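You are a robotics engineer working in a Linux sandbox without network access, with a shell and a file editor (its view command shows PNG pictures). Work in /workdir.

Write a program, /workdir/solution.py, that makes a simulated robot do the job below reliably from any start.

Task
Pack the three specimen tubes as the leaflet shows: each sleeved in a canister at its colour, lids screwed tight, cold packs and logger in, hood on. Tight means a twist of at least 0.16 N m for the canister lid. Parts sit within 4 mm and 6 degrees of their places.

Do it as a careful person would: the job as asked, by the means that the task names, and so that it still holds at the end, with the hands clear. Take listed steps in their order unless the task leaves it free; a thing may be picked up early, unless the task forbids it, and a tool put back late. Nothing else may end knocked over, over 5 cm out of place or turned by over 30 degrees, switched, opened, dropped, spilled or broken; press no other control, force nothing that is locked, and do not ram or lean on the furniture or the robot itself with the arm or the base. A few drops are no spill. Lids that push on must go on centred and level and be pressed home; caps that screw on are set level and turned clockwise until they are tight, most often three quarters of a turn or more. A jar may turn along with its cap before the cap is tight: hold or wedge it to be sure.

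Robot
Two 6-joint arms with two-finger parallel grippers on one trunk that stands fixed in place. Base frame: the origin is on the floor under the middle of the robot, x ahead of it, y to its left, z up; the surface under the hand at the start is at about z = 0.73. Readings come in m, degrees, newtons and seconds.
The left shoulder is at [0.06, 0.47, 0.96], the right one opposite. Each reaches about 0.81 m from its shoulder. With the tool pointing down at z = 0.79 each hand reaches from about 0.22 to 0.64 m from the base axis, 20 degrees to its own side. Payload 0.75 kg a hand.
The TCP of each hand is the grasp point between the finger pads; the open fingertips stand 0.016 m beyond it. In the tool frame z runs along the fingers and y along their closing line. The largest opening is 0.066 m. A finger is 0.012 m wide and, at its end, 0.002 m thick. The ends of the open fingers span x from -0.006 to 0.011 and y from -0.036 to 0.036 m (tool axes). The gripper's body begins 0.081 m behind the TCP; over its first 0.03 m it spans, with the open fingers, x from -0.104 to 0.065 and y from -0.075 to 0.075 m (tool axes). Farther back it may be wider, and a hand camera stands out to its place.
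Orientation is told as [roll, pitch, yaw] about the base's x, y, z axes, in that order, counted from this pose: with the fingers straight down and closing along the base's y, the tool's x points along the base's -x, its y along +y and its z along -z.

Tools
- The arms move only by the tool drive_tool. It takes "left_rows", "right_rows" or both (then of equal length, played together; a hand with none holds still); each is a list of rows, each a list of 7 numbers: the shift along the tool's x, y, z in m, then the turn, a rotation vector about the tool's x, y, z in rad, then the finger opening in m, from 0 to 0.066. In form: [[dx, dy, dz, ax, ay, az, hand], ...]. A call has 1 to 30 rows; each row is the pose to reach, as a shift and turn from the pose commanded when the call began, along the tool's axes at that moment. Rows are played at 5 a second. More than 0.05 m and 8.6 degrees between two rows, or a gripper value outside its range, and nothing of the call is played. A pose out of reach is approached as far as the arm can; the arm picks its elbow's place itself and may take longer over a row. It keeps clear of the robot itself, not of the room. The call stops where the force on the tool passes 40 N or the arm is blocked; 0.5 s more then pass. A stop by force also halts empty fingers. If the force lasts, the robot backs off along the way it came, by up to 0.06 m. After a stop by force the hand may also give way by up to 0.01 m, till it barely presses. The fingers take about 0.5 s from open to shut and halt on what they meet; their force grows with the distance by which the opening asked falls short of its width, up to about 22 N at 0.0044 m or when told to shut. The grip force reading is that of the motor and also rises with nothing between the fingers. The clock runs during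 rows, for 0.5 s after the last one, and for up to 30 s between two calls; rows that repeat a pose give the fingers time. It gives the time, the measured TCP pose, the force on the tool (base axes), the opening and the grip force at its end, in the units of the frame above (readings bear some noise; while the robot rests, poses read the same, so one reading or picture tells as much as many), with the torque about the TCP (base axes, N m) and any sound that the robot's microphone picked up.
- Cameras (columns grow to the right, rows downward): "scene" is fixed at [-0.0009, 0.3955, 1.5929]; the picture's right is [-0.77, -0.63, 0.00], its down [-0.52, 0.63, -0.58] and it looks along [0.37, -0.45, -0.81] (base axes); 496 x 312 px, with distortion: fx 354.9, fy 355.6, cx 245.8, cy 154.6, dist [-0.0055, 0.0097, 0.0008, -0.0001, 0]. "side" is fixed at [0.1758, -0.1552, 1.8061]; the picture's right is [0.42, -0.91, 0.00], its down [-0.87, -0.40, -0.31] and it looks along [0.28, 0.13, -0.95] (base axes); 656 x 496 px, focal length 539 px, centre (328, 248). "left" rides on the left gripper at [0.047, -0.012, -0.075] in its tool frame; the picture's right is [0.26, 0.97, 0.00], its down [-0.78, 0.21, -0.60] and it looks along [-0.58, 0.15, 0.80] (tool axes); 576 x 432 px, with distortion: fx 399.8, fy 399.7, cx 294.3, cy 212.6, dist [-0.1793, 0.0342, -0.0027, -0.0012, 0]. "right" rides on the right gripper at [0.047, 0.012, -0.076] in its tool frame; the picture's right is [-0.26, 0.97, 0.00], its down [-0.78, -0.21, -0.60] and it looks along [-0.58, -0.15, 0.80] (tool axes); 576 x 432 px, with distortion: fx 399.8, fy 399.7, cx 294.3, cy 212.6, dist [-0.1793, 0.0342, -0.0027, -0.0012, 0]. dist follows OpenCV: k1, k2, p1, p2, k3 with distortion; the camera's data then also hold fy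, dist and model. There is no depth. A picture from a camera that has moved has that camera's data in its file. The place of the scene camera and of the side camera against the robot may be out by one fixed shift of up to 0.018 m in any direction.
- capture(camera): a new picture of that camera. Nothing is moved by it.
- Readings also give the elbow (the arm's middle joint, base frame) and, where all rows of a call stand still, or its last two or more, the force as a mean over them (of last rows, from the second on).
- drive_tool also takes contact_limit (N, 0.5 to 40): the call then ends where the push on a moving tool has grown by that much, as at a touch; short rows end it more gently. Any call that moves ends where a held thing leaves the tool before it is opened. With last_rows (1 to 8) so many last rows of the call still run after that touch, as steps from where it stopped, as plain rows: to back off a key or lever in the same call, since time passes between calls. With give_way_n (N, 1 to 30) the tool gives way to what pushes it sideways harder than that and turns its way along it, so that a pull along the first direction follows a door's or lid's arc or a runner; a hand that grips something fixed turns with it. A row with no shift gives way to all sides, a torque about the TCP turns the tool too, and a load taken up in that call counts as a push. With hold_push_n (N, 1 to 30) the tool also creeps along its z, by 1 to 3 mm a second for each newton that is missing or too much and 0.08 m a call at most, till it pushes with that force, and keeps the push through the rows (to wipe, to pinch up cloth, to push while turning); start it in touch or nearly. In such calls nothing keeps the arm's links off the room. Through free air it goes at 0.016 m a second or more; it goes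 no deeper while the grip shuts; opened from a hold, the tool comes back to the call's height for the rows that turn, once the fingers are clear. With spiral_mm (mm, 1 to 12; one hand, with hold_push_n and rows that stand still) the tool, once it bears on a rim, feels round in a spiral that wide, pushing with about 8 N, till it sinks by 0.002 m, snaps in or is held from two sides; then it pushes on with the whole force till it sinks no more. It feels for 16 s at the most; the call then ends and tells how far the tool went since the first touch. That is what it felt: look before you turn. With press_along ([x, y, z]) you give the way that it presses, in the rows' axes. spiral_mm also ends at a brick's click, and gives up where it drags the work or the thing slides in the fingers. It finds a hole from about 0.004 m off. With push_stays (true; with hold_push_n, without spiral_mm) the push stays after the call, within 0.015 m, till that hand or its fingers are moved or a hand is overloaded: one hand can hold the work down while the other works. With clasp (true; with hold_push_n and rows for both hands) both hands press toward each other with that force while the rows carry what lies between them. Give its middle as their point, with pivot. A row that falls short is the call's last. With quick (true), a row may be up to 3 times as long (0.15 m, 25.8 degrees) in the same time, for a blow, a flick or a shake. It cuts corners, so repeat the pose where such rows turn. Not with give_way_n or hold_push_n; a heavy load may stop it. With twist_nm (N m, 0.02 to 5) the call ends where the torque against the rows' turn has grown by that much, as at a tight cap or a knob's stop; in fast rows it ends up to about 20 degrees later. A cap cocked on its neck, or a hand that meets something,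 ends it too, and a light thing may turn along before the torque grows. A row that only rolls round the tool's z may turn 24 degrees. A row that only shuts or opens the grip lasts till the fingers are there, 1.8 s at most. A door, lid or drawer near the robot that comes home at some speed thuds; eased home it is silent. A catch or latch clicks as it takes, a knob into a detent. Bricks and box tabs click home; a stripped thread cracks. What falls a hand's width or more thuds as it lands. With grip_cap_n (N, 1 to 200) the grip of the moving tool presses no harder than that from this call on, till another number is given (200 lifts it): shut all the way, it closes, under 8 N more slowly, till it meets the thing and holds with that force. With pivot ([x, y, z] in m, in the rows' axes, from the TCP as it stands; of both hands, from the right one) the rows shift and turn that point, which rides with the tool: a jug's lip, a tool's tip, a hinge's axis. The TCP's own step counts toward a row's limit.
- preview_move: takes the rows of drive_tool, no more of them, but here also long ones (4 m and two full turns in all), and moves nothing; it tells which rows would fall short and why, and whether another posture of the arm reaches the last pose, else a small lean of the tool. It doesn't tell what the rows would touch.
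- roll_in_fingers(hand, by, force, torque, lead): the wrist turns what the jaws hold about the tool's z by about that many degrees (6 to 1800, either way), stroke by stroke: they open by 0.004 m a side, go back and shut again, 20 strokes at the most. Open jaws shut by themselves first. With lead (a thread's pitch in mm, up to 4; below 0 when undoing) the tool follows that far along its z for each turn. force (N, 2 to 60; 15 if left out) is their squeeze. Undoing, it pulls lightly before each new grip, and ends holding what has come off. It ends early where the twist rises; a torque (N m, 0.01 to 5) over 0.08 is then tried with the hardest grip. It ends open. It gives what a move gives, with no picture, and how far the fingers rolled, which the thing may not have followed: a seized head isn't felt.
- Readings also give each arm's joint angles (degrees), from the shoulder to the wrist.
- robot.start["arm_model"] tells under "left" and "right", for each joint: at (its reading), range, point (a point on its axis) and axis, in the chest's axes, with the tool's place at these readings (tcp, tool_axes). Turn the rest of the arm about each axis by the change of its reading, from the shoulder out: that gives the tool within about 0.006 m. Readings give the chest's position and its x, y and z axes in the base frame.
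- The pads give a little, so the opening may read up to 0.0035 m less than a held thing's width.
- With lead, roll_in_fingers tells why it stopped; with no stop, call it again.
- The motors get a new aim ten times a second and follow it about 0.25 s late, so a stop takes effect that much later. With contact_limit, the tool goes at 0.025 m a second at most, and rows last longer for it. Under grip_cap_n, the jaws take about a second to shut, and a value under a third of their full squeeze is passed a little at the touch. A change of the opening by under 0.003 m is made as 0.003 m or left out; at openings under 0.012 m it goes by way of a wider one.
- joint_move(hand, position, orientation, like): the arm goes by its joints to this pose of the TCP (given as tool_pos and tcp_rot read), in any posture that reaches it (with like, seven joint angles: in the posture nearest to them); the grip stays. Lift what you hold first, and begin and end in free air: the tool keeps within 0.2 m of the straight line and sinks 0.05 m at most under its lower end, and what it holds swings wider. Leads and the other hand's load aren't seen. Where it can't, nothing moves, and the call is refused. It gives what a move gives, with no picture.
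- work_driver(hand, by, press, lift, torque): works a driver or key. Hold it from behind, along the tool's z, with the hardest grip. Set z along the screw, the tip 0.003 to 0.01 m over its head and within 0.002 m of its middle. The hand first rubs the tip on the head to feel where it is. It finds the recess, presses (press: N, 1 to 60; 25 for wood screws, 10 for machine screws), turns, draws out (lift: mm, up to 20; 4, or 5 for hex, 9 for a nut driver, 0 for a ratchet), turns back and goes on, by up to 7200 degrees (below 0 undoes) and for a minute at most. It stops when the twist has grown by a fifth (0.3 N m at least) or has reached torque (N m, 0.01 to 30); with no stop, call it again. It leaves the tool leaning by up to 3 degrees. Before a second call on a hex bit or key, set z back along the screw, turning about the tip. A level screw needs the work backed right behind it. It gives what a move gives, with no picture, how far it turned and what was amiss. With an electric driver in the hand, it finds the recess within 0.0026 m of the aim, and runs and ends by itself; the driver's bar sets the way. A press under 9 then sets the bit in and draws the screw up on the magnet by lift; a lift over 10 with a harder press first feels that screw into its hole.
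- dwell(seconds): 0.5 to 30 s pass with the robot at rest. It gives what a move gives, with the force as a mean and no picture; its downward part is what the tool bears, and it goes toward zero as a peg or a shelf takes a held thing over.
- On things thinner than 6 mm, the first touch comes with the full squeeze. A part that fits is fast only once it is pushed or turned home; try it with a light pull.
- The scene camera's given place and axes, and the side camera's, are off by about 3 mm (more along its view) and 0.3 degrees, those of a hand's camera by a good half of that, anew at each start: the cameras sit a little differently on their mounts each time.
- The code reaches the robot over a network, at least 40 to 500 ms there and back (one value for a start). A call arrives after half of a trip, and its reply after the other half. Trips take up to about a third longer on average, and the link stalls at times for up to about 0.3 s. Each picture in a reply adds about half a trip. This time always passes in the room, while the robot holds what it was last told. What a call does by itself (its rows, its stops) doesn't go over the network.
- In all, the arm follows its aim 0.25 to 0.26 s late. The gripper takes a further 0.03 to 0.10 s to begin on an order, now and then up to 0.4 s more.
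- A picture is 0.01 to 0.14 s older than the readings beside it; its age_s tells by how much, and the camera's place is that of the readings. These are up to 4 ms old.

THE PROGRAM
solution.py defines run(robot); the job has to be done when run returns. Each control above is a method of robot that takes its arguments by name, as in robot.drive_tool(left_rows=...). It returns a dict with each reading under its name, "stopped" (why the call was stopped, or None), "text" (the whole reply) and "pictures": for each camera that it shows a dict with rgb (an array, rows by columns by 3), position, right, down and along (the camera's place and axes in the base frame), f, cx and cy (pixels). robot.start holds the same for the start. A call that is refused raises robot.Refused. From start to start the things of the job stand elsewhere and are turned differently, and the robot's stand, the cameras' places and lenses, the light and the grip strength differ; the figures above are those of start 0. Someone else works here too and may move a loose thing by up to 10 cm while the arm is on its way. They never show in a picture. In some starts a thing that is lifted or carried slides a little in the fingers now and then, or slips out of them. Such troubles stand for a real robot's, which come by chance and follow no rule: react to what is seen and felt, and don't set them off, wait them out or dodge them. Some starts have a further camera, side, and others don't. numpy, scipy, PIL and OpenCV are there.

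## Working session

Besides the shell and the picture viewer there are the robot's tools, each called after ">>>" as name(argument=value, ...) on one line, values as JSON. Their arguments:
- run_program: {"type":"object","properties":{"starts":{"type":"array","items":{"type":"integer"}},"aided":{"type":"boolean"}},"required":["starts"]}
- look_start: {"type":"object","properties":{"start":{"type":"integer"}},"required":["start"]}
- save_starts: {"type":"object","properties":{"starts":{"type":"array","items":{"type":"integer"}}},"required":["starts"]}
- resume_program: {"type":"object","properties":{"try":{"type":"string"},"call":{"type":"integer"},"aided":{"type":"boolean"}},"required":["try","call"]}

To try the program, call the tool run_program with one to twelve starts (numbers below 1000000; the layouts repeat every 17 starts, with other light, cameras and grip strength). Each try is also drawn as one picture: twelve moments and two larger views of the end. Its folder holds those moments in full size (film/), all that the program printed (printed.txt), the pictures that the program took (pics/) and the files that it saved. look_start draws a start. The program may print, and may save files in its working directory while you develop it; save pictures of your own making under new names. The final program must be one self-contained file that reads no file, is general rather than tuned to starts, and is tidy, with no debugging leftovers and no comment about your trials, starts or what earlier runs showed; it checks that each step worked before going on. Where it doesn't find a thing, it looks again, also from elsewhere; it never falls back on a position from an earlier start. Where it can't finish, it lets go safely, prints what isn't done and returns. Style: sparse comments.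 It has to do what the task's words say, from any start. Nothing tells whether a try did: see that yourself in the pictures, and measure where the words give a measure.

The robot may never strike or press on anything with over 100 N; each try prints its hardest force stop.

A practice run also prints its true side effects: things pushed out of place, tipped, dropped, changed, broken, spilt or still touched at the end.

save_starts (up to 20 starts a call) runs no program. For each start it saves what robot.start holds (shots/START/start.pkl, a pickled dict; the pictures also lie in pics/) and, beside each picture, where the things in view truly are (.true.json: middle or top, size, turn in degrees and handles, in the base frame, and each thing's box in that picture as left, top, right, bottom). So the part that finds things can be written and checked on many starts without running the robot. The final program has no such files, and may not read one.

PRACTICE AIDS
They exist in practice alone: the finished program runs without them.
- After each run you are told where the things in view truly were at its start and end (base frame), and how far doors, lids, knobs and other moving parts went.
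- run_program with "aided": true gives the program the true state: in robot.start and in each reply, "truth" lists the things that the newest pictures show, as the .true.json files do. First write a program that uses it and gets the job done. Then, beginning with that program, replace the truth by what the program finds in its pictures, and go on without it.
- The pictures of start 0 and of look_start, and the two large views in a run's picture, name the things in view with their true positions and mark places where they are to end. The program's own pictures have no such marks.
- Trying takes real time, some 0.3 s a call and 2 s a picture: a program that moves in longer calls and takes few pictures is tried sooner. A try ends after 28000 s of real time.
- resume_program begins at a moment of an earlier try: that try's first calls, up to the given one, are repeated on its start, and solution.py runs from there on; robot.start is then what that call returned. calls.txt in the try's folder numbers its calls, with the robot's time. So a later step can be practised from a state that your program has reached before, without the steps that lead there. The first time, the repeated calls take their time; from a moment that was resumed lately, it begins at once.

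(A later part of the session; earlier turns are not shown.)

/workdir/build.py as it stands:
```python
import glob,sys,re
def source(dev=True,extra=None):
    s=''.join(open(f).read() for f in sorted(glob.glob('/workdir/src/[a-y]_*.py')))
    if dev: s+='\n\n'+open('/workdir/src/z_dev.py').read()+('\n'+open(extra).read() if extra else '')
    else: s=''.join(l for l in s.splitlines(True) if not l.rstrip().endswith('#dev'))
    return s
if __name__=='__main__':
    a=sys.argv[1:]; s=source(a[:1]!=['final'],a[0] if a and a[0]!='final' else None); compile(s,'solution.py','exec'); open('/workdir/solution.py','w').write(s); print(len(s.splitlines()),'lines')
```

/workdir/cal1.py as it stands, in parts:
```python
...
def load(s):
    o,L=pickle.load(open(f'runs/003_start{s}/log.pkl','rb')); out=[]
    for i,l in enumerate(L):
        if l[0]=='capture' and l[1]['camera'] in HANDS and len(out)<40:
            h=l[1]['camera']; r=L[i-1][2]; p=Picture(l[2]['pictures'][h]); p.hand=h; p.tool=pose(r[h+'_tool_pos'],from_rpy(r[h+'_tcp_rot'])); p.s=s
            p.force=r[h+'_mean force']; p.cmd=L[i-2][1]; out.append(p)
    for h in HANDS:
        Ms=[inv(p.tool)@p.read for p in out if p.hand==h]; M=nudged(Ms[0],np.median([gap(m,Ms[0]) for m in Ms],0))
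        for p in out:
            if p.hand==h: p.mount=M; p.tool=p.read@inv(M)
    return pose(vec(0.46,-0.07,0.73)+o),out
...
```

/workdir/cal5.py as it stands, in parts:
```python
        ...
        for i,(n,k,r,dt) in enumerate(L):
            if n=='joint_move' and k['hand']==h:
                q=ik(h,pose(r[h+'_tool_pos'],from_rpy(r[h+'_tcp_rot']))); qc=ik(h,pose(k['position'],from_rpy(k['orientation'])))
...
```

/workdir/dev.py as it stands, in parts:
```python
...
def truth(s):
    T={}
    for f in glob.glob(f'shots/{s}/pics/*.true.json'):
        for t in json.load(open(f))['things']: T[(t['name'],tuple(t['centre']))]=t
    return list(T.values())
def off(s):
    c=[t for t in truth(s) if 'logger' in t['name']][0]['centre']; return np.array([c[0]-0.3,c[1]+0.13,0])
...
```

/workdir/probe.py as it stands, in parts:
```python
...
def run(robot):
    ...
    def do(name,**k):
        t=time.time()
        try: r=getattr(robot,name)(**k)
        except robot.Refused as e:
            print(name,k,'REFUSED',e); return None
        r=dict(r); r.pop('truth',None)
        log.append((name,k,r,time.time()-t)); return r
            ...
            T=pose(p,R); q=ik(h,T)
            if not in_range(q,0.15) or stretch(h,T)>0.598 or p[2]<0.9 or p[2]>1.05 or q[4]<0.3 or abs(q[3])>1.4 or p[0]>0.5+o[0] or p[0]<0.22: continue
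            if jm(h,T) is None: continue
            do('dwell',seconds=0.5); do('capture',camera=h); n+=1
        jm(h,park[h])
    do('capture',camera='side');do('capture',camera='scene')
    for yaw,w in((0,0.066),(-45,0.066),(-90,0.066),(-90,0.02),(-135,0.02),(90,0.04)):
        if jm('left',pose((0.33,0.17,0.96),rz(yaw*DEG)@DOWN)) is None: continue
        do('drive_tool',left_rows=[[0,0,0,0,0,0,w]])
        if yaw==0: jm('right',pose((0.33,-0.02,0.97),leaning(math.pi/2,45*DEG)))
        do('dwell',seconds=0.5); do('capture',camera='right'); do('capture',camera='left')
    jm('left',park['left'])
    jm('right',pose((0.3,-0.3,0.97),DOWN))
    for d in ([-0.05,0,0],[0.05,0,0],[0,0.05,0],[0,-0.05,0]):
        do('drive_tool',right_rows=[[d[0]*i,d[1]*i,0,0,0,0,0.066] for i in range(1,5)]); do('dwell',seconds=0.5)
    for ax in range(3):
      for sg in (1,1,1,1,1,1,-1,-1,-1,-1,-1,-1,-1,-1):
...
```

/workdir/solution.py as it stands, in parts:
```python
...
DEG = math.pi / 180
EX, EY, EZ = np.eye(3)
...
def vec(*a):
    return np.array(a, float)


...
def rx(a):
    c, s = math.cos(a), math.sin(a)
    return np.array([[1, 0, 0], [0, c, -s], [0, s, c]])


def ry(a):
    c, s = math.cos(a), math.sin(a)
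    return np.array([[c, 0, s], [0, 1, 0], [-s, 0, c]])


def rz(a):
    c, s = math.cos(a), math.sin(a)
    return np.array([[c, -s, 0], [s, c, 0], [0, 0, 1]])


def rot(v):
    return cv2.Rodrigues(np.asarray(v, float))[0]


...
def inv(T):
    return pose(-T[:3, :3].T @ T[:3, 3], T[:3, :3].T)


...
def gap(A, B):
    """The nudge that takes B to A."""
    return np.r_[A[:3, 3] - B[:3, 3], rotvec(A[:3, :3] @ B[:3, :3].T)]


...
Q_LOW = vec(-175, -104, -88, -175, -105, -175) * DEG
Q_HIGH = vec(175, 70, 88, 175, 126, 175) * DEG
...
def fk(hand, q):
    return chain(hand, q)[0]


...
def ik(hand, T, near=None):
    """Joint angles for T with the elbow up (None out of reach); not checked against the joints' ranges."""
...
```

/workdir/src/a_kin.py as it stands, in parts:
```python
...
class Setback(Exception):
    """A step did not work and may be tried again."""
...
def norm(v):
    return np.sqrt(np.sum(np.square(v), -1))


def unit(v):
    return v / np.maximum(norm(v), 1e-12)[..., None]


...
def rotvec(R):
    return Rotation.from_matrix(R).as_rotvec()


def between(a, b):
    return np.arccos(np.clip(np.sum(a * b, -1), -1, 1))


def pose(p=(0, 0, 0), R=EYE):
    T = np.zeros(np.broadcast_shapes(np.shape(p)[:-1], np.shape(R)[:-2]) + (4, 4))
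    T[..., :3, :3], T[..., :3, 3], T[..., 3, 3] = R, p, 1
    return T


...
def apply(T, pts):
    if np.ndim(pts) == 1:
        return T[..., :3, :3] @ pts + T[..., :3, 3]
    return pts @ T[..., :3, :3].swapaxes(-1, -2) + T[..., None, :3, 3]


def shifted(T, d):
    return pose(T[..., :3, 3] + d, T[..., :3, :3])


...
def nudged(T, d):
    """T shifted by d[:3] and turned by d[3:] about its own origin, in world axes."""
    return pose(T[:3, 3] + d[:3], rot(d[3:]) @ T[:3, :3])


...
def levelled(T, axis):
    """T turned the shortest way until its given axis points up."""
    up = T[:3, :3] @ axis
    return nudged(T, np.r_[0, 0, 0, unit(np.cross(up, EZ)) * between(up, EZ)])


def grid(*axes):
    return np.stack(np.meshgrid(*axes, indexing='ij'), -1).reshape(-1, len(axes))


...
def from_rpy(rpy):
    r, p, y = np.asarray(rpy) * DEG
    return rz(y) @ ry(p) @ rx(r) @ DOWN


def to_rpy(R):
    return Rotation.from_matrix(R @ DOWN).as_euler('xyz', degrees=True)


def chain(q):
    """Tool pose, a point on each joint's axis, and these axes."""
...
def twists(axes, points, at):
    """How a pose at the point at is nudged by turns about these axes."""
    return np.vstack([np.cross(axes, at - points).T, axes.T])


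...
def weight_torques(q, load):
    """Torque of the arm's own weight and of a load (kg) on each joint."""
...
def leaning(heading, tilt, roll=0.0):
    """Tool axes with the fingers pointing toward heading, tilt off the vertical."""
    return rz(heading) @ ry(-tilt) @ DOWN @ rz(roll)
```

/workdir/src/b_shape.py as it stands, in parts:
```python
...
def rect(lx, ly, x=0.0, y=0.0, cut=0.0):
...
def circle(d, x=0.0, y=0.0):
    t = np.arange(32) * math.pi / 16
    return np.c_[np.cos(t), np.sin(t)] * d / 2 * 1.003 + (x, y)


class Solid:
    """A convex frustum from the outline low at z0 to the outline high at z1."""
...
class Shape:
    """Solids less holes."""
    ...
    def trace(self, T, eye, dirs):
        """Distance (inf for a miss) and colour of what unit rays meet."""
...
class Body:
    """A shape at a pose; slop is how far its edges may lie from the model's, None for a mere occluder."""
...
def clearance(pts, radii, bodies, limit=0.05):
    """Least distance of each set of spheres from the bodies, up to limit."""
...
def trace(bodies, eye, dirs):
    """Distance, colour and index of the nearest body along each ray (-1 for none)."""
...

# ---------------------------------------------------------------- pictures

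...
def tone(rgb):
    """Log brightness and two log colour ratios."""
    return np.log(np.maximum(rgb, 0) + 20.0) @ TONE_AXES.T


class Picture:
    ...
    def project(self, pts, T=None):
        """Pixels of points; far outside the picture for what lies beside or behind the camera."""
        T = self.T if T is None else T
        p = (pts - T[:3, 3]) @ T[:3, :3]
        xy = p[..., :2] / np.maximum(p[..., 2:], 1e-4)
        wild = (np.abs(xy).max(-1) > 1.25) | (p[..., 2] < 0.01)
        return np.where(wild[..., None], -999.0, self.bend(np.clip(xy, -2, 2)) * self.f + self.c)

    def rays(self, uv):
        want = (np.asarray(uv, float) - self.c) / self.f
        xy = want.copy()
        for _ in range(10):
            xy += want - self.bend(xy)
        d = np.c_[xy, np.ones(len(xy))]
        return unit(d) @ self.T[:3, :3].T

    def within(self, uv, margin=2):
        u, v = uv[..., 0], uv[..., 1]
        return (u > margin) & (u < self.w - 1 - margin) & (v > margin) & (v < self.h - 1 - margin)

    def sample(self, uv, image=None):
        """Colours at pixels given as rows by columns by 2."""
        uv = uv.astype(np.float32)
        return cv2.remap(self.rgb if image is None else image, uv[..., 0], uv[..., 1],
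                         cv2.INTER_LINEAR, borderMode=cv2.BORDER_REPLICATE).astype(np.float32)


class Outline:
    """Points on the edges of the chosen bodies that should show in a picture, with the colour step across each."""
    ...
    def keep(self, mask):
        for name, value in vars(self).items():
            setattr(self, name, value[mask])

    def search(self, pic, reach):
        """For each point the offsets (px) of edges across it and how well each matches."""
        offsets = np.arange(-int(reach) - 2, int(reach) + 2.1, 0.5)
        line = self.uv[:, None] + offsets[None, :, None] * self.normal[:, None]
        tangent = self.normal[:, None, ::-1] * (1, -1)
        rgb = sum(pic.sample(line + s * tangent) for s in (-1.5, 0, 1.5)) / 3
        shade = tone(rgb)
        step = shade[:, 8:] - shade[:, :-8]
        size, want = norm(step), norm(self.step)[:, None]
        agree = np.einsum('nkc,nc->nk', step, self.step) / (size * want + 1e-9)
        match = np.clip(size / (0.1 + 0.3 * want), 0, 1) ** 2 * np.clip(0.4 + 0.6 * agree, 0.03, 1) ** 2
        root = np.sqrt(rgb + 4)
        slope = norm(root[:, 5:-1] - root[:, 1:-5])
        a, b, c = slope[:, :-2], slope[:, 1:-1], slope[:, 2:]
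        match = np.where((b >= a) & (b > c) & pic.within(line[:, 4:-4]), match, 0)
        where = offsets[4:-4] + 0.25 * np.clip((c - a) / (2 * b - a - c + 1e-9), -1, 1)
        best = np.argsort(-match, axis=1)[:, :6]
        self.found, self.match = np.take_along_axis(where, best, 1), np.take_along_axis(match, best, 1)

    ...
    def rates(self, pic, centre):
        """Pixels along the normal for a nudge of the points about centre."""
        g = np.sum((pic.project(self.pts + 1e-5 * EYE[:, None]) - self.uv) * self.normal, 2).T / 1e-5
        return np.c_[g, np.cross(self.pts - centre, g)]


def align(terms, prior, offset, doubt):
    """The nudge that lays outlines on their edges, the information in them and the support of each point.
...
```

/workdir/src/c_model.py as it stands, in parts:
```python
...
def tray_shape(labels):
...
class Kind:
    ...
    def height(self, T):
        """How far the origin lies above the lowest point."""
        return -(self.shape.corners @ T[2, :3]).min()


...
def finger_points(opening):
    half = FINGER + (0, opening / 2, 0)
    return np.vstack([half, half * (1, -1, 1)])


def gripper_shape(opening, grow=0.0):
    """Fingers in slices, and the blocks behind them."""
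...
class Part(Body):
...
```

```bash
cd /workdir && python - <<'E'
import dev
m=dev.start(0)['arm_model']['left']
print([ (j['range']) for j in m['joints']] if 'joints' in m else m)
E
cat > src/d_arm.py <<'E'


# ---------------------------------------------------------------- one arm: its calibration and its motion

FULL_OPEN = 0.066
SAG = vec(0, 0.145, 0.13, 0.6, 0.3, 0.3) * DEG
FRICTION = vec(0.16, 0.25, 0.3, 0.2, 0.25, 0.27) * DEG
FRICTION_PER_NM = vec(0, 0.075, 0.06, 0, 0.05, 0) * DEG
MODEL_DOUBT = np.r_[[0.015] * 3, vec(0.5, 0.5, 1.5, 1, 0.7, 0.7, 3, 2.5, 2.5) * DEG, [0.002] * 3, [0.2 * DEG] * 3]
LINK_RADII = np.r_[[0.05] * 4, [0.045] * 7, 0.04, 0.04]


def covariance(shift, turn):
    """From spreads in mm and degrees, each one number or three."""
    return np.diag(np.r_[np.ones(3) * shift * MM, np.ones(3) * turn * DEG] ** 2)


VIEW_NOISE = covariance(0.35, 0.08)


def eased(n):
    t = np.arange(1, n + 1) / n
    return t * t * (3 - 2 * t)


class Arm:
    """Joint angles q are as read; the true tool pose is base * fk(q + bias), learnt from the hand camera."""

    def __init__(self, robot, name, world):
        self.robot, self.name = robot, name
        self.side = 1 if name == 'left' else -1
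        self.shoulder = pose((0.06, 0.47 * self.side, 0.96))
        self.opening, self.part, self.hold = FULL_OPEN, None, None
        self.read(robot.start)
        self.command = self.reading
        self.read_mount = inv(self.reading) @ Picture(robot.start['pictures'][name]).read
        self.given_base = inv(world) @ self.shoulder
        self.base, self.bias, self.mount = self.given_base, np.zeros(6), self.read_mount
        self.doubt, self.views = np.diag(MODEL_DOUBT ** 2), []
        self.home = ik(pose((0.2, -0.04 * self.side, 0.12), leaning(0, 0)))
        self.other = None

    def read(self, reply):
        a, flip = np.asarray(reply[self.name + '_joint angles']), -self.side
        self.q = vec(flip * a[0], a[1], a[3] - 90, flip * a[4], a[5], flip * a[6]) * DEG
        self.width = reply[self.name + '_width']
        self.force = np.asarray(reply[self.name + '_wrist_force'])
        self.moment = np.asarray(reply[self.name + '_moment'])
        self.reading = pose(reply[self.name + '_tool_pos'], from_rpy(reply[self.name + '_tcp_rot']))
        self.sharpen(self.reading, 0.04)

    def sharpen(self, reading, turn):
        """Takes the rounding out of the joint angles with the help of a tool pose."""
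        T, points, axes = chain(self.q)
        J, W = twists(axes, points, T[:3, 3]), np.linalg.inv(covariance(0.05, turn))
        miss = gap(inv(self.shoulder) @ reading, T)
        self.q = self.q + np.linalg.solve(J.T @ W @ J + np.eye(6) / (0.04 * DEG) ** 2, J.T @ W @ miss)
        if self.part:
            self.part.T = self.tool() @ self.hold

    def tool(self, q=None):
        return self.base @ fk((self.q if q is None else q) + self.bias)

    def solve(self, T):
        """Joint angles for tool poses; nan where there are none."""
        q = ik(inv(self.base) @ T) - self.bias
        return np.where(((q > Q_LOW) & (q < Q_HIGH)).all(-1, keepdims=True), q, np.nan)

    def camera(self, q):
        """The camera's pose and how it changes with the calibration."""
        T, points, axes = chain(q + self.bias)
        T = self.base @ T @ self.mount
        at, R = T[:3, 3], T[:3, :3]
        return T, np.hstack([np.eye(6)[:, :3], twists(EYE, self.base[:3, 3], at),
                             twists(axes @ self.base[:3, :3].T, apply(self.base, points), at), np.kron(np.eye(2), R)])

    def learn(self, q, T, information, slope):
        """Adds a view whose edges put the camera near T, and fits the calibration to all views."""
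        damp = np.linalg.inv(np.eye(6) + information @ VIEW_NOISE)
        A, b = damp @ information, damp @ slope
        self.views.append((q, T, A, b, np.linalg.pinv(A + 1e-3 * np.eye(6))))
        for rounds in range(4 if len(self.views) < 10 else 1):
            hessian = np.diag(MODEL_DOUBT ** -2)
            gradient = -hessian @ np.r_[gap(self.base, self.given_base), self.bias,
                                        gap(inv(self.read_mount) @ self.mount, pose())]
            for k, (q, T, A, b, spread) in enumerate(self.views):
                expected, H = self.camera(q)
                pull = b - A @ gap(expected, T)
                fresh = rounds == 0 and k == len(self.views) - 1
                weight = 1 if fresh else 1 / (1 + pull @ spread @ pull / 40)
                hessian, gradient = hessian + weight * H.T @ A @ H, gradient + weight * H.T @ pull
            self.doubt = np.linalg.inv(hessian)
            step = self.doubt @ gradient
            self.base, self.bias = nudged(self.base, step[:6]), self.bias + step[6:12]
            self.mount = self.mount @ pose(step[12:15], rot(step[15:]))

    def links(self, q):
        """Centres of spheres of LINK_RADII along the arm."""
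        T, points, _ = chain(q + self.bias)
        elbow, wrist = points[..., 2:3, :], points[..., 3:4, :]
        t = np.linspace(0, 1, 7)[:, None]
        return apply(self.base, np.concatenate([elbow * vec(0.3, 0.5, 0.7, 0.85)[:, None], elbow + t * (wrist - elbow),
                                                wrist + vec(0.035, 0.07)[:, None] * T[..., None, :3, 2]], -2))

    def spheres(self, q, opening, hold=None, kind=None):
        """Points and radii that stand for the arm, its gripper and what it holds."""
        pts = [finger_points(opening), PALM] + ([apply(hold, kind.skin)] if kind else [])
        radii = np.concatenate([np.full(len(p), r) for p, r in zip(pts, (0, 5 * MM, 0))] + [LINK_RADII])
        return np.concatenate([apply(self.tool(q), np.vstack(pts)), self.links(q)], -2), radii

    def bodies(self, q=None, opening=None, grow=0.0):
        """The gripper and the links as bodies."""
        q = self.q if q is None else q
        links = self.links(q)
        found = [Body(gripper_shape(self.width if opening is None else opening, grow), self.tool(q))]
        for a, b in ((self.base[:3, 3], links[4]), (links[4], links[10])):
            link = Shape([Solid(rect(90, 90), -45, norm(b - a) / MM + 45, SLATE)])
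            found.append(Body(link, pose(a, levelled(pose(), unit(b - a))[:3, :3].T)))
        return found

    def aims(self, q, ways):
        """The joint commands that bring soft, sticking joints to q, as they move the given ways."""
        torques = weight_torques(q, self.part.kind.mass if self.part else 0.0)
        return q - SAG * torques + ways * (FRICTION + FRICTION_PER_NM * np.abs(torques))

    def call(self, control, **options):
        reply = getattr(self.robot, control)(**options)
        self.read(reply)
        self.other.read(reply)
        return reply

    def send(self, commands, **options):
        """Plays commanded poses (base frame); returns why they were cut short, or None."""
        while len(commands):
            local = inv(self.command) @ commands[:30]
            rows = np.c_[local[:, :3, 3], rotvec(local[:, :3, :3]), np.full(len(local), self.opening)]
            rows = rows[:1 + np.argmax(np.r_[norm(rows[1:, 3:6]) > 2.8, True])]
            stopped = self.call('drive_tool', **{self.name + '_rows': rows.tolist()}, **options)['stopped']
            if stopped:
                self.command = self.shoulder @ fk(self.aims(self.q, 0))
                return stopped
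            self.command, commands = commands[len(rows) - 1], commands[len(rows):]
        return None

    def play(self, path, **options):
        """Follows joint angles, one set to a row, and comes to rest with no strain against the friction."""
        ways = np.tanh(np.diff(np.vstack([self.q, path]), axis=0) / (0.015 * DEG))
        ways[-1] = np.tanh((path[-1] - np.vstack([self.q, path])[max(len(path) - 3, 0)]) / (0.03 * DEG))
        aims = self.aims(path, ways)
        aims = np.vstack([aims, aims[-1], self.aims(path[-1], 0)])
        commands = self.shoulder @ fk(aims)
        filled = [self.command]
        for command in commands:
            d = gap(command, filled[-1])
            n = int(max(norm(d[:3]) / 0.049, norm(d[3:]) / (8.4 * DEG))) + 1
            filled += [nudged(filled[-1], d * k / n) for k in range(1, n)] + [command]
        return self.send(np.array(filled[1:]), **options)

    def jump(self, q):
        """Goes by the joints, after which the commanded pose is known again."""
        command = self.shoulder @ fk(self.aims(q, 0))
        self.call('joint_move', hand=self.name, position=command[:3, 3].tolist(),
                  orientation=to_rpy(command[:3, :3]).tolist())
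        self.command = command

    def set_fingers(self, opening, squeeze=200):
        self.opening = float(np.clip(opening, 0, FULL_OPEN))
        return self.send(np.array([self.command] * (2 if opening else 4)), grip_cap_n=squeeze)

    def swing(self, a, b, step=0.036):
        """Rows along a straight line in joint space."""
        T = fk(a + np.linspace(0, 1, 7)[:, None] * (b - a))
        length = max(norm(np.diff(T[:, :3, 3], axis=0)).max() * 6, 0.25 * np.abs(b - a).max(),
                     0.32 * 6 * norm(rotvec(T[1:, :3, :3] @ T[:-1, :3, :3].swapaxes(1, 2))).max())
        return a + eased(int(1.4 * length / step) + 2)[:, None] * (b - a)

    def line(self, A, B, step=0.012):
        """Rows along a straight line of the tool; they hold nan where it is out of reach."""
        d = gap(B, A)
        n = int(1.4 * max(norm(d[:3]), 0.32 * norm(d[3:])) / step) + 2
        return self.solve(np.array([nudged(A, d * t) for t in eased(n)]))

    def glide(self, T, step=0.012, **options):
        path = self.line(self.tool(), T, step)
        if np.isnan(path[-1]).any():
            raise Setback(f'out of the {self.name} arm\'s reach')
        return self.play(path[~np.isnan(path).any(1)], **options)
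E
cat > src/e_see.py <<'E'


# ---------------------------------------------------------------- seeing

ZONE = np.array([[-0.275, -0.56], [0.15, 0.52]])
LEVELS = vec(0, MAT_TOP, RACK_FLOOR, TRAY_FLOOR, TRAY_TOP) * MM
LOOSE = covariance((3, 3, 3), (6, 6, 6))
SLID = covariance((2.5, 2.5, 0.2), (0.3, 0.3, 5))


def find_bench(pic):
    """The world's pose in the base frame from the green mat, and how much of the mat shows."""
    cell = 0.005
    xs, ys = np.arange(-0.1, 1.1, cell), np.arange(-0.9, 0.9, cell)
    uv = pic.project(grid(xs, ys, [0.738])).reshape(len(xs), len(ys), 2)
    shade = tone(pic.sample(uv))
    green = np.clip(np.minimum(-shade[..., 1] / 0.1, (shade[..., 2] - shade[..., 1] / 2 + 0.05) / 0.1), 0, 1)
    green = (green * pic.within(uv) * (shade[..., 0] > 3.9)).astype(np.float32)
    cells = grid(np.arange(-70, 71), np.arange(-110, 111)) * cell / MM
    best = (-1, None)
    for yaw in np.arange(-20, 20.1, 1) * DEG:
        x, y = (cells @ rz(yaw)[:2, :2]).T
        beyond = np.maximum(np.abs(x - np.mean(MAT_X)) - np.ptp(MAT_X) / 2, np.abs(y) - MAT_Y[1])
        weight = np.where((np.abs(x) < 85) & (np.abs(y) < 120), -1.0, np.where(beyond < 0, 1.0, -2.0 * (beyond < 50)))
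        score = cv2.matchTemplate(green, weight.reshape(141, 221).astype(np.float32), cv2.TM_CCORR)
        i, j = np.unravel_index(score.argmax(), score.shape)
        if score[i, j] / np.sum(weight > 0) > best[0]:
            best = (score[i, j] / np.sum(weight > 0), pose((xs[i + 70], ys[j + 110], 0.73), rz(yaw)))
    return best[1], best[0]


def likeness(seen, expected):
    chroma = 0.16 + 0.3 * norm(expected[..., 1:])
    d = seen - expected
    return np.exp(-0.5 * ((d[..., 0] / 0.6) ** 2 + (norm(d[..., 1:]) / chroma) ** 2))


def resting(kind, up):
    T = levelled(pose(), up if up[2] > -1 else unit(up + 1e-9 * EY))
    return shifted(T, kind.height(T) * EZ)


def ground(xy):
    """Height of what a part would lie on."""
    x, y = xy[..., 0] / MM, xy[..., 1] / MM
    mat = (x > MAT_X[0]) & (x < MAT_X[1]) & (y > MAT_Y[0]) & (y < MAT_Y[1])
    return np.where((np.abs(x) < 76) & (np.abs(y) < 113), TRAY_TOP, mat * MAT_TOP) * MM


class Sight:
    """What is known of the bench, and the ways to learn more from pictures."""

    def __init__(self):
        self.tray = Body(tray_shape(COLOURS), slop=0.25 * MM)
        self.fixtures = [self.tray, MAT, TABLE] + RACKS
        self.parts = []
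        self.stencils = {}

    def bodies(self, pic, *extra):
        return self.fixtures + self.parts + pic.screens + [b for b in extra if b not in self.parts]

    def look(self, arm):
        """A picture from the hand's camera, placed by the fixtures that it shows."""
        pic = Picture(arm.robot.capture(camera=arm.name)['pictures'][arm.name])
        arm.sharpen(pic.read @ inv(arm.read_mount), 0.01)
        self.place_camera(pic, arm)
        return pic

    def place_camera(self, pic, arm):
        pic.q = arm.q
        expected, H = arm.camera(arm.q)
        doubt = H @ arm.doubt @ H.T + VIEW_NOISE
        prior = np.linalg.inv(doubt)
        others = arm.other.bodies(grow=4.0)
        own = gripper_shape(arm.width, 2.5)

        def put(T):
            pic.T, pic.screens = T, others + [Body(own, T @ inv(arm.mount))]

        put(expected)
        spread = pic.f[0] * (np.trace(doubt[3:, 3:]) + np.trace(doubt[:3, :3]) / 0.09) ** 0.5
        wide = spread > 10
        fits = []
        for T in self.sweep(pic, min(2 * spread, 72)) if wide else [expected]:
            put(T)
            stages = [covariance(5, 0.7), covariance(2.5, 0.3), covariance(1, 0.1)] if wide else [doubt]
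            for stage in stages:
                outline = Outline(pic, self.bodies(pic), self.fixtures, 7.0)
                if len(outline) < 25:
                    break
                d, A, support = align([(outline, -outline.rates(pic, pic.T[:3, 3]), pic)], prior,
                                      gap(pic.T, expected), stage)
                put(nudged(pic.T, d))
            else:
                fits.append((support.mean(), support.sum(), pic.T, A))
        pic.support, count, T, A = max(fits, key=lambda fit: fit[0], default=(0, 0, expected, None))
        pic.sure = pic.support > 0.4 and count > (60 if wide else 15)
        put(T if pic.sure else expected)
        if pic.sure:
            arm.learn(arm.q, T, A, prior @ gap(T, expected))

    def sweep(self, pic, reach):
        """The likeliest camera poses, by sliding and rolling the fixtures' outline over the picture."""
        outline = Outline(pic, self.bodies(pic), self.fixtures, 10.0)
        if len(outline) < 25:
            return []
        shade = tone(cv2.GaussianBlur(pic.rgb.astype(np.float32), (0, 0), 2)).astype(np.float32)
        slopes = [cv2.Sobel(shade, -1, 1, 0), cv2.Sobel(shade, -1, 0, 1)]
        shifts = grid(*[np.arange(-reach, reach + 1, 3)] * 2)
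        found = []
        for roll in np.arange(-4, 4.1) * min(reach / 30, 2) * DEG:
            T = pic.T @ pose(R=rz(roll))
            uv = pic.project(outline.pts, T)[:, None] + shifts
            rise = sum(np.einsum('nkc,nc->nk', pic.sample(uv, slope), unit(outline.step) * outline.normal[:, k:k + 1])
                       for k, slope in enumerate(slopes))
            score = (np.tanh(1.5 * rise) * pic.within(uv)).sum(0)
            du, dv = shifts[score.argmax()] / pic.f
            found.append((score.max(), T @ pose(R=ry(-du) @ rx(dv))))
        return [T for _, T in sorted(found, key=lambda f: -f[0])[:3]]

    def fit(self, part, pics, doubt, rounds=2):
        """Moves a part to where its edges show; returns the share of them that do."""
        start, prior = part.T, np.linalg.inv(doubt)
        share = 0.0
        for k in range(rounds):
            outlines = [(Outline(pic, self.bodies(pic, part), [part], 4.0), pic) for pic in pics]
            terms = [(o, o.rates(pic, part.at), pic) for o, pic in outlines if len(o) > 5]
            part.seen = sum(len(term[0]) for term in terms)
            if part.seen < 12:
                return 0.0
            d, A, support = align(terms, prior, gap(part.T, start), doubt * 0.3 ** k)
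            part.T, part.doubt, share = nudged(part.T, d), np.linalg.inv(A + prior), support.mean()
        return share

    def colour_match(self, part, pics):
        """How well the pixels that a part should cover have its colours."""
        found = []
        for pic in pics:
            uv = pic.project(apply(part.T, part.shape.corners))
            lo, hi = np.maximum(uv.min(0), 2), np.minimum(uv.max(0), (pic.w - 3, pic.h - 3))
            if (hi - lo).min() > 4 and uv.min() > -900:
                uv = grid(*(np.linspace(a, b, 22) for a, b in zip(lo, hi)))
                bodies = self.bodies(pic, part)
                _, colour, who = trace(bodies, pic.T[:3, 3], pic.rays(uv))
                on = who == bodies.index(part)
                found.append(likeness(tone(pic.sample(uv[None])[0]), tone(colour))[on])
        return np.concatenate(found).mean() if sum(map(len, found)) else 0.0

    def rest(self, part, pics):
        """Sets a part level on the surface under it where the pictures agree with that."""
        up = max(np.vstack([EYE, -EYE]), key=lambda axis: part.T[2, :3] @ axis)
        if part.kind.round and abs(up[2]) < 1:
            up = unit(part.T[2, :3] * (1, 1, 0))
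        T = levelled(part.T, up)
        foot = T[2, 3] - part.kind.height(T)
        under = ground(apply(T, part.kind.skin * 0.8))
        sunk = [z for z in LEVELS[2:4] if any(norm(T[:2, 3] - vec(*p) * MM) < 0.004
                                              for p in (POCKETS + SLOTS + [LOGGER_SLOT] if z > 0.02 else
                                                        TUBE_HOLES + RACK_SLOTS + [STAND]))]
        floor = sunk[0] if sunk and foot < sunk[0] + 0.01 else under.max()
        tilt = between(part.T[2, :3], up)
        if abs(foot - floor) < 4 * MM and tilt < (5 if sunk or np.ptp(under) == 0 else 2.5) * DEG:
            part.T = shifted(T, (floor - foot) * EZ)
            return self.fit(part, pics, SLID)
        return self.fit(part, pics, LOOSE * 0.3)

    def judge(self, kind, T, pics):
        """A part fitted from a rough pose, and its merit."""
        part = Part(kind, T)
        if self.fit(part, pics, LOOSE, 2) < 0.25:
            return 0.0, part
        edges = self.rest(part, pics)
        return edges * self.colour_match(part, pics) ** 0.5 * min(1.0, part.seen / 40), part

    def stencil(self, kind, up):
        """Pairs of points across the edges of a resting part as seen from above, with their tones."""
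        key = (kind.name, tuple(up))
        if key not in self.stencils:
            above = Picture(dict(rgb=np.zeros((400, 400, 3)), f=1200, cx=200, cy=200, position=EZ,
                                 right=EX, down=-EY, along=-EZ))
            part = Part(kind, resting(kind, up))
            outline = Outline(above, [part, Body(MAT.shape, pose(-MAT_TOP * MM * EZ), 0.0)], [part])
            outline.keep(np.linspace(0, len(outline) - 1, min(24, len(outline))).astype(int))
            across = np.c_[outline.normal * (1, -1), np.zeros(len(outline))] * 2.5 * MM
            far, colour, _ = trace([part], EZ, -EZ[None])
            self.stencils[key] = (outline.pts[:, None] + across[:, None] * vec(-1, 1)[:, None], outline.sides,
                                  outline.inner, (1 - far[0]) * EZ, tone(colour[0]))
        return self.stencils[key]

    def seeds(self, kind, up, pic, box):
        """Rough poses at which a picture may show a part that rests this way up."""
        pts, tones, inner, centre, centre_tone = self.stencil(kind, up)
        xy = grid(*(np.arange(a, b, 0.003) for a, b in box.T))
        spots = np.c_[xy, ground(xy)]
        uv = pic.project(spots + centre)
        spots, uv = spots[pic.within(uv, 5)], uv[pic.within(uv, 5)]
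        if not len(spots):
            return []
        likely = np.concatenate([likeness(tone(pic.sample(block[None])[0]), centre_tone)
                                 for block in np.array_split(uv, len(uv) // 30000 + 1)])
        spots = spots[np.argsort(-likely)[:min(np.sum(likely > 0.03), 9000)]]
        if not len(spots):
            return []

        def scores(places, yaw, picked):
            uv = pic.project(places[:, None] + pts[picked].reshape(-1, 3) @ rz(yaw).T)
            shade = tone(pic.sample(uv)).reshape(len(places), -1, 2, 3)
            like = np.where(inner[picked], likeness(shade, tones[picked]), 1.0).prod(2) ** 0.5
            return np.mean(like * np.minimum(norm(shade[:, :, 0] - shade[:, :, 1]) / 0.35, 1), 1)

        span = 1 if kind.round and up[2] else 90 if kind is CANISTER and up[2] else 180
        found = []
        for yaw in np.arange(0, span, 9) * DEG:
            best = spots[np.argsort(-scores(spots, yaw, slice(0, None, 4)))[:500]]
            score = scores(best, yaw, slice(None))
            found += [(score[k], pose(best[k], rz(yaw)) @ resting(kind, up)) for k in np.argsort(-score)[:60]]
        return found

    def overlaps(self, part):
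        core = apply(part.T, np.vstack([part.kind.skin * 0.6, np.zeros(3)]))
        return clearance(core, 0.0, [p for p in self.parts if p is not part]) < 0

    def hunt(self, kind, count, pics, ups, box=ZONE):
        """Adds up to count parts of a kind that show in the pictures, resting one of these ways up."""
        seeds = sorted((seed + (up,) for up in ups for pic in pics for seed in self.seeds(kind, up, pic, box)),
                       key=lambda seed: -seed[0])
        tried, judged = [], []
        for score, T, up in seeds:
            if score < 0.3 or len(tried) >= 2 * count + 2 * len(ups):
                break
            if any(u is up and norm(T[:2, 3] - at) < 0.015 for at, u in tried) or self.overlaps(Part(kind, T)):
                continue
            tried.append((T[:2, 3], up))
            merit, part = self.judge(kind, T, pics)
            if merit > 0.15 and (not up[2] or len(kind.turns) == 1):
                turned_round = self.judge(kind, nudged(part.T, math.pi * np.eye(6)[5]), pics)
                merit, part = max((merit, part), turned_round, key=lambda j: j[0])
            judged.append((merit, part))
            note('seed', kind.name, up, round(score, 2), round(merit, 2), show(part.T))  #dev
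        found = []
        for merit, part in sorted(judged, key=lambda j: -j[0]):
            if merit > 0.38 and len(found) < count and not self.overlaps(part):
                self.parts.append(part)
                found.append(part)
        return found
E
cat > src/z_dev.py <<'E'
# ---- dev only
import pickle, time, os, sys
np.set_printoptions(precision=2, suppress=True, linewidth=200)
NOTES = []
def note(*a):
    s = ' '.join(str(x) for x in a); NOTES.append(s)
    if os.environ.get('V'): print(s)
def show(T):
    e = Rotation.from_matrix(T[:3, :3])
    return '(%.1f %.1f %.1f | yaw %.1f tilt %.1f)' % (*(T[:3, 3] / MM), math.atan2(T[1, 0], T[0, 0]) / DEG, between(T[:3, 2], EZ) / DEG)
def mmdeg(d): return np.round(np.r_[d[:3] / MM, d[3:] / DEG], 1)
def overlay(sight, pic, chosen=None, s=1.5):
    im = cv2.resize(pic.rgb[..., ::-1].copy(), None, fx=s, fy=s, interpolation=cv2.INTER_CUBIC)
    B = sight.bodies(pic, *(chosen or []))
    for ch, col in ((sight.fixtures, (255, 255, 0)), (chosen or sight.parts, (255, 0, 255))):
        if ch:
            for u in Outline(pic, B, ch, 4.0).uv: cv2.circle(im, tuple(np.round(((u + 0.5) * s - 0.5) * 8).astype(int).tolist()), 6, col, -1, cv2.LINE_AA, 3)
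    return im
E
cat > t.py <<'E'
import build,dev,sys; exec(build.source())
for s in range(17):
    st=dev.start(s); W,sc=find_bench(Picture(st['pictures']['scene'])); print(s,show(shifted(W,-dev.off(s)-[.455,-.07,.73])),'%.2f'%sc,end='; ')
print()
class R: pass
for s in map(int,sys.argv[1:]):
    o,L=pickle.load(open(f'runs/003_start{s}/log.pkl','rb')); r=R(); r.start=dev.start(s)
    W,_=find_bench(Picture(r.start['pictures']['scene'])); S=Sight(); A={h:Arm(r,h,W) for h in('left','right')}; A['left'].other=A['right']; A['right'].other=A['left']; P={'left':[],'right':[]}
    t=time.time()
    for n,k,rep,dt in L:
        if n!='capture': [a.read(rep) for a in A.values()]
        elif k['camera'] in A and len(P['right'])<20:
            a=A[k['camera']]; pic=Picture(rep['pictures'][a.name]); a.sharpen(pic.read@inv(a.read_mount),.01); e=a.camera(a.q)[0]; S.place_camera(pic,a); P[a.name].append(pic)
            if len(P[a.name]) in(1,2,3,4,6,16,17,19): print(a.name,len(P[a.name]),pic.sure,'%.2f'%pic.support,mmdeg(gap(pic.T,e)))
    print('t',time.time()-t,[(a.bias/DEG,mmdeg(gap(inv(a.read_mount)@a.mount,pose()))) for a in A.values()])
    for h,kinds in(('left',[(LID,3),(CANISTER,3),(SLEEVE,3)]+[(k,1) for k in TUBES.values()]),('right',[(PACK,4),(LOGGER,1),(HOOD,1)])):
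        pics=P[h][15:19]+(P[h][2:4] if h=='right' else [])
        for kind,n in kinds:
            t=time.time(); f=S.hunt(kind,n,pics,kind.ups[:1])
            if len(f)<n and len(kind.ups)>1: f+=S.hunt(kind,n-len(f),pics,kind.ups[1:])
            T=np.array([t_['centre'] for t_ in dev.truth(s) if kind.name.split()[0] in t_['name'].split()])-o-[.455,-.07,.73]
            print(kind.name,len(f),'%.1fs'%(time.time()-t),[min((p.at-T)*1e3,key=norm).round(1) for p in f])
    cv2.imwrite('v/a.png',np.vstack([np.hstack([overlay(S,p,s=1.2) for p in P[h][16:18]]) for h in P]))
E
V=1 OMP_NUM_THREADS=1 python t.py 8
```

```text
{'at': [23.07, -3.83, 0.0, 92.32, 0.08, 92.37, 22.98], 'range': [[-175.0, 175.0], [-104.0, 70.0], [0.0, 0.0], [2.0, 178.0], [-175.0, 175.0], [-105.0, 126.0], [-175.0, 175.0]], 'point': [[0.06, 0.47, -0.048], [0.06, 0.47, 0.0], [0.06, 0.47, 0.0], [0.0962, 0.4546, 0.3033], [0.2802, 0.3762, 0.3086], [0.3721, 0.3371, 0.3112], [0.3706, 0.3375, 0.2065]], 'axis': [[0.0, 0.0, -1.0], [0.3919, 0.92, 0.0], [0.0, 0.0, 0.0], [0.3919, 0.92, 0.0], [-0.9197, 0.3917, -0.0264], [0.3919, 0.92, -0.0014], [0.0144, -0.0046, 0.9999]], 'slides': [False, False, False, False, False, False, False], 'tcp': [0.3693, 0.338, 0.1115], 'tool_axes': [[-0.9999, 0.0008, 0.0136], [0.0008, 1.0, 0.0046], [-0.0136, 0.0046, -0.9999]]}
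0 (5.0 -5.0 0.0 | yaw 1.0 tilt 0.0) 0.32; 1 (5.0 -30.0 0.0 | yaw -14.0 tilt 0.0) 0.16; 2 (10.0 -15.0 0.0 | yaw -3.0 tilt 0.0) 0.19; 3 (-10.0 -10.0 0.0 | yaw -1.0 tilt 0.0) 0.27; 4 (-10.0 95.0 0.0 | yaw -1.0 tilt 0.0) 0.22; 5 (25.0 115.0 0.0 | yaw -4.0 tilt 0.0) 0.08; 6 (-10.0 5.0 0.0 | yaw 0.0 tilt 0.0) 0.42; 7 (10.0 -55.0 0.0 | yaw 0.0 tilt 0.0) 0.08; 8 (10.0 -10.0 0.0 | yaw 1.0 tilt 0.0) 0.32; 9 (-5.0 -15.0 0.0 | yaw -1.0 tilt 0.0) 0.22; 10 (-5.0 0.0 0.0 | yaw 0.0 tilt 0.0) 0.09; 11 (40.0 240.0 0.0 | yaw -7.0 tilt 0.0) 0.03; 12 (0.0 10.0 0.0 | yaw -3.0 tilt 0.0) 0.13; 13 (-90.0 60.0 0.0 | yaw 0.0 tilt 0.0) 0.13; 14 (0.0 10.0 0.0 | yaw 1.0 tilt 0.0) 0.32; 15 (-5.0 -10.0 0.0 | yaw 1.0 tilt 0.0) 0.26; 16 (-15.0 -10.0 0.0 | yaw 2.0 tilt 0.0) 0.19; 
left 1 True 0.68 [ 0.6 -6.9 -3.5  1.1 -2.8  0.6]
left 2 True 0.73 [ 0.9 -4.8 -2.4  0.4  0.2 -0. ]
left 3 True 0.69 [-1.   0.2 -1.1  0.5  0.6 -0.1]
left 4 True 0.70 [-0.  -0.9  0.6  0.4  0.1  0. ]
left 6 True 0.75 [ 0.3 -1.9 -0.1  0.3  0.1  0. ]
left 16 True 0.69 [ 0.4 -0.4  0.5 -0.  -0.1  0. ]
left 17 True 0.81 [ 0.4 -0.2 -0.  -0.   0.   0.1]
left 19 True 0.75 [ 0.  -0.   0.2 -0.   0.   0. ]
right 1 True 0.76 [ 11.  -11.2   1.8   3.2   0.1  -1.2]
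right 2 True 0.77 [-2.3 -5.   0.1  0.5  0.3  0.5]
right 3 True 0.77 [ 0.3  0.9  0.2 -0.  -0.1 -0.1]
right 4 True 0.80 [-0.3 -0.6 -0.2 -0.  -0.  -0.1]
right 6 True 0.79 [-0.4 -0.1 -0.   0.  -0.  -0. ]
right 16 True 0.68 [-0.1  0.  -0.1 -0.   0.  -0. ]
right 17 True 0.65 [-0.1 -0.1 -0.1  0.1  0.  -0. ]
right 19 True 0.59 [-0.  -0.2  0.3  0.1  0.  -0. ]
t 1.9621307849884033 [(array([ 0.03,  0.07, -0.03,  2.64, -0.52, -0.96]), array([ 1.3, -0.8, -3.9, -0. ,  0.2,  0.1])), (array([-0.03,  0.32,  0.04,  2.92, -1.76,  0.43]), array([ 0.4,  0. ,  0.6,  0.1, -0. , -0. ]))]
seed lid [0. 0. 1.] 0.7 0.59 (-134.7 290.1 33.0 | yaw -0.8 tilt 0.1)
seed lid [0. 0. 1.] 0.35 0.0 (-126.9 304.7 33.4 | yaw 1.2 tilt 4.4)
seed lid [0. 0. 1.] 0.31 0.47 (-138.3 290.6 32.8 | yaw 1.5 tilt 10.5)
seed lid [0. 1. 0.] 0.37 0.0 (146.6 182.0 25.7 | yaw 127.0 tilt 87.5)
seed lid [0. 1. 0.] 0.33 0.0 (142.1 196.7 26.3 | yaw 134.9 tilt 92.4)
seed lid [0. 1. 0.] 0.31 0.0 (145.4 289.4 26.3 | yaw 158.1 tilt 89.0)
lid 1 1.6s [array([ 10.3, -96.9,  -0. ])]
seed canister [0. 0. 1.] 0.78 0.68 (-50.1 370.1 41.0 | yaw 90.2 tilt 0.1)
seed canister [0. 0. 1.] 0.72 0.61 (-39.0 279.2 41.0 | yaw 15.5 tilt 0.3)
seed canister [0. 0. 1.] 0.51 0.0 (46.0 127.0 39.4 | yaw 18.5 tilt 3.2)
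seed canister [0. 0. 1.] 0.46 0.61 (-75.9 192.5 41.0 | yaw 69.0 tilt 0.1)
seed canister [0. 0. 1.] 0.46 0.19 (-68.1 78.5 91.9 | yaw 22.3 tilt 5.6)
seed canister [0. 0. 1.] 0.46 0.17 (-56.4 119.5 41.4 | yaw 81.7 tilt 13.0)
seed canister [0. 0. 1.] 0.43 0.28 (-11.9 107.9 92.3 | yaw 0.3 tilt 4.7)
seed canister [0. 0. 1.] 0.43 0.0 (-61.6 137.2 38.9 | yaw 53.5 tilt 5.1)
canister 3 1.3s [array([-0.1,  0.1, -0. ]), array([-0. ,  0.2, -0. ]), array([ 0.1,  0.5, -0. ])]
seed sleeve [0. 0. 1.] 0.81 0.66 (27.6 319.1 46.0 | yaw 0.0 tilt 0.1)
seed sleeve [0. 0. 1.] 0.77 0.67 (36.6 184.7 46.0 | yaw 0.7 tilt 0.1)
seed sleeve [0. 0. 1.] 0.45 0.27 (-53.3 125.9 46.5 | yaw -0.0 tilt 5.7)
seed sleeve [0. 0. 1.] 0.45 0.0 (-62.0 67.0 97.0 | yaw 0.0 tilt 0.0)
seed sleeve [0. 0. 1.] 0.44 0.0 (48.6 63.5 97.6 | yaw -0.1 tilt 1.8)
seed sleeve [0. 0. 1.] 0.43 0.21 (36.0 122.9 44.8 | yaw -0.1 tilt 5.6)
seed sleeve [0. 0. 1.] 0.41 0.15 (-18.1 78.0 97.0 | yaw 0.3 tilt 0.0)
seed sleeve [0. 0. 1.] 0.4 0.0 (106.1 318.8 46.0 | yaw -0.5 tilt 1.4)
seed sleeve [0. 1. 0.] 0.94 0.0 (97.0 -185.0 25.7 | yaw 108.0 tilt 90.0)
seed sleeve [0. 1. 0.] 0.9 0.0 (94.0 -170.0 25.7 | yaw 108.0 tilt 90.0)
seed sleeve [0. 1. 0.] 0.86 0.26 (122.3 462.0 17.7 | yaw 2.8 tilt 90.0)
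seed sleeve [0. 1. 0.] 0.84 0.0 (103.0 175.0 25.7 | yaw 135.0 tilt 90.0)
seed sleeve [0. 1. 0.] 0.84 0.0 (85.0 -131.0 25.7 | yaw 108.0 tilt 90.0)
seed sleeve [0. 1. 0.] 0.82 0.4 (92.5 461.2 17.7 | yaw 2.8 tilt 90.0)
sleeve 3 2.1s [array([-0.4,  0.7, -0. ]), array([-0.4,  0.1, -0. ]), array([ 79.5, -11.8,   0.7])]
seed red tube [0. 0. 1.] 0.99 0.68 (104.4 290.1 56.0 | yaw -0.2 tilt 0.0)
seed red tube [0. 0. 1.] 0.56 0.16 (93.0 295.2 52.0 | yaw -0.2 tilt 0.0)
seed red tube [0. 0. 1.] 0.5 0.0 (-112.7 333.8 51.8 | yaw 0.2 tilt 1.0)
seed red tube [0. 0. 1.] 0.45 0.0 (-37.6 130.4 51.2 | yaw -0.1 tilt 3.5)
red tube 1 0.2s [array([-0.6,  0.1, -0. ])]
seed yellow tube [0. 0. 1.] 0.92 0.61 (104.6 210.2 56.0 | yaw 0.5 tilt 0.0)
seed yellow tube [0. 0. 1.] 0.7 0.21 (95.5 218.0 52.0 | yaw 0.2 tilt 0.0)
seed yellow tube [0. 0. 1.] 0.41 0.0 (-105.4 314.1 51.7 | yaw -0.3 tilt 5.8)
seed yellow tube [0. 0. 1.] 0.33 0.0 (-119.2 322.2 52.3 | yaw 0.2 tilt 0.7)
yellow tube 1 0.2s [array([-0.4,  0.2, -0. ])]
seed green tube [0. 0. 1.] 0.98 0.67 (104.5 370.0 56.0 | yaw 0.0 tilt 0.0)
seed green tube [0. 0. 1.] 0.51 0.13 (92.2 371.4 52.0 | yaw -0.1 tilt 0.0)
seed green tube [0. 0. 1.] 0.47 0.14 (-38.9 99.5 103.0 | yaw -0.0 tilt 0.0)
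green tube 1 0.2s [array([-0.5,  0. , -0. ])]
seed cold pack [0. 0. 1.] 0.91 0.64 (-97.0 -226.9 45.1 | yaw 89.8 tilt 0.0)
seed cold pack [0. 0. 1.] 0.8 0.66 (-189.1 -340.4 41.0 | yaw 102.7 tilt 0.1)
seed cold pack [0. 0. 1.] 0.76 0.62 (-97.0 -343.0 45.0 | yaw 90.3 tilt 0.1)
seed cold pack [0. 0. 1.] 0.74 0.64 (-97.1 -226.9 45.1 | yaw 89.8 tilt 0.0)
seed cold pack [0. 0. 1.] 0.65 0.23 (-95.4 -207.0 41.3 | yaw 90.6 tilt 0.2)
seed cold pack [0. 0. 1.] 0.64 0.37 (-186.4 -352.4 41.0 | yaw 102.9 tilt 0.1)
seed cold pack [0. 0. 1.] 0.63 0.23 (-91.6 -253.9 41.1 | yaw 96.9 tilt 0.1)
seed cold pack [0. 0. 1.] 0.6 0.65 (-97.0 -226.9 45.1 | yaw 89.8 tilt 0.0)
seed cold pack [0. 0. 1.] 0.59 0.29 (-192.6 -325.9 41.0 | yaw 103.8 tilt 0.1)
seed cold pack [0. 0. 1.] 0.59 0.17 (-92.5 -372.6 41.0 | yaw 87.8 tilt 0.0)
seed cold pack [0. 1. 0.] 0.73 0.59 (-235.3 -215.1 9.0 | yaw -86.5 tilt 89.9)
seed cold pack [1. 0. 0.] 0.69 0.28 (-110.8 -237.5 49.4 | yaw -171.9 tilt 90.0)
seed cold pack [1. 0. 0.] 0.62 0.22 (-109.2 -232.5 49.4 | yaw -80.2 tilt 90.0)
seed cold pack [1. 0. 0.] 0.58 0.17 (-115.6 -255.7 49.5 | yaw -87.7 tilt 89.9)
seed cold pack [1. 0. 0.] 0.55 0.28 (-262.7 -287.6 41.5 | yaw 175.2 tilt 90.0)
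seed cold pack [1. 0. 0.] 0.53 0.0 (-258.6 -229.8 39.2 | yaw 45.2 tilt 87.2)
seed cold pack [1. 0. 0.] 0.5 0.0 (-127.9 -240.1 45.2 | yaw 52.8 tilt 87.7)
seed cold pack [1. 0. 0.] 0.49 0.27 (-255.5 -309.5 41.5 | yaw 24.5 tilt 90.0)
cold pack 4 12.7s [array([-0.1,  0.6, -0. ]), array([-0. ,  0.1,  0.1]), array([ 0., -0., -0.]), array([-0.3, -0.1,  0. ])]
seed logger [0. 0. 1.] 0.84 0.0 (-46.9 -2.9 88.3 | yaw 92.2 tilt 11.2)
seed logger [0. 0. 1.] 0.83 0.1 (-91.2 -83.7 42.0 | yaw 87.8 tilt 0.1)
seed logger [0. 0. 1.] 0.82 0.12 (-93.0 28.9 40.3 | yaw 92.8 tilt 7.8)
seed logger [0. 0. 1.] 0.81 0.0 (-92.1 -113.5 38.4 | yaw 95.5 tilt 6.6)
seed logger [1. 0. 0.] 0.87 0.24 (101.4 122.4 21.0 | yaw -144.4 tilt 90.0)
seed logger [-1. -0. -0.] 0.87 0.16 (28.6 -54.6 83.9 | yaw -167.8 tilt 94.6)
seed logger [1. 0. 0.] 0.86 0.49 (101.3 -20.2 21.0 | yaw 172.2 tilt 90.0)
seed logger [1. 0. 0.] 0.86 0.0 (-11.1 142.0 20.9 | yaw 69.4 tilt 90.0)
seed logger [-1. -0. -0.] 0.84 0.22 (101.6 118.3 21.0 | yaw -24.7 tilt 90.0)
seed logger [-1. -0. -0.] 0.84 0.31 (101.4 100.9 21.0 | yaw 3.9 tilt 90.0)
seed logger [-1. -0. -0.] 0.83 0.0 (-11.4 142.0 20.7 | yaw -140.5 tilt 90.2)
seed logger [-1. -0. -0.] 0.83 0.0 (-11.2 127.0 20.9 | yaw -142.4 tilt 90.1)
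seed logger [-1. -0. -0.] 0.83 0.0 (27.5 52.6 70.7 | yaw -103.8 tilt 107.6)
seed logger [-1. -0. -0.] 0.83 0.47 (101.4 -44.1 21.0 | yaw -4.9 tilt 90.0)
logger 1 15.8s [array([256.3,  39.8, -25. ])]
seed hood [0. 0. 1.] 0.37 0.0 (42.7 -12.9 119.0 | yaw 39.5 tilt 3.4)
seed hood [0. 0. 1.] 0.36 0.0 (25.4 -104.2 121.2 | yaw 10.4 tilt 2.1)
seed hood [0. 0. 1.] 0.36 0.0 (14.3 -26.7 118.0 | yaw -0.4 tilt 3.3)
seed hood [0. 0. 1.] 0.34 0.0 (77.0 -8.7 122.0 | yaw 46.4 tilt 7.1)
hood 0 2.7s []
```

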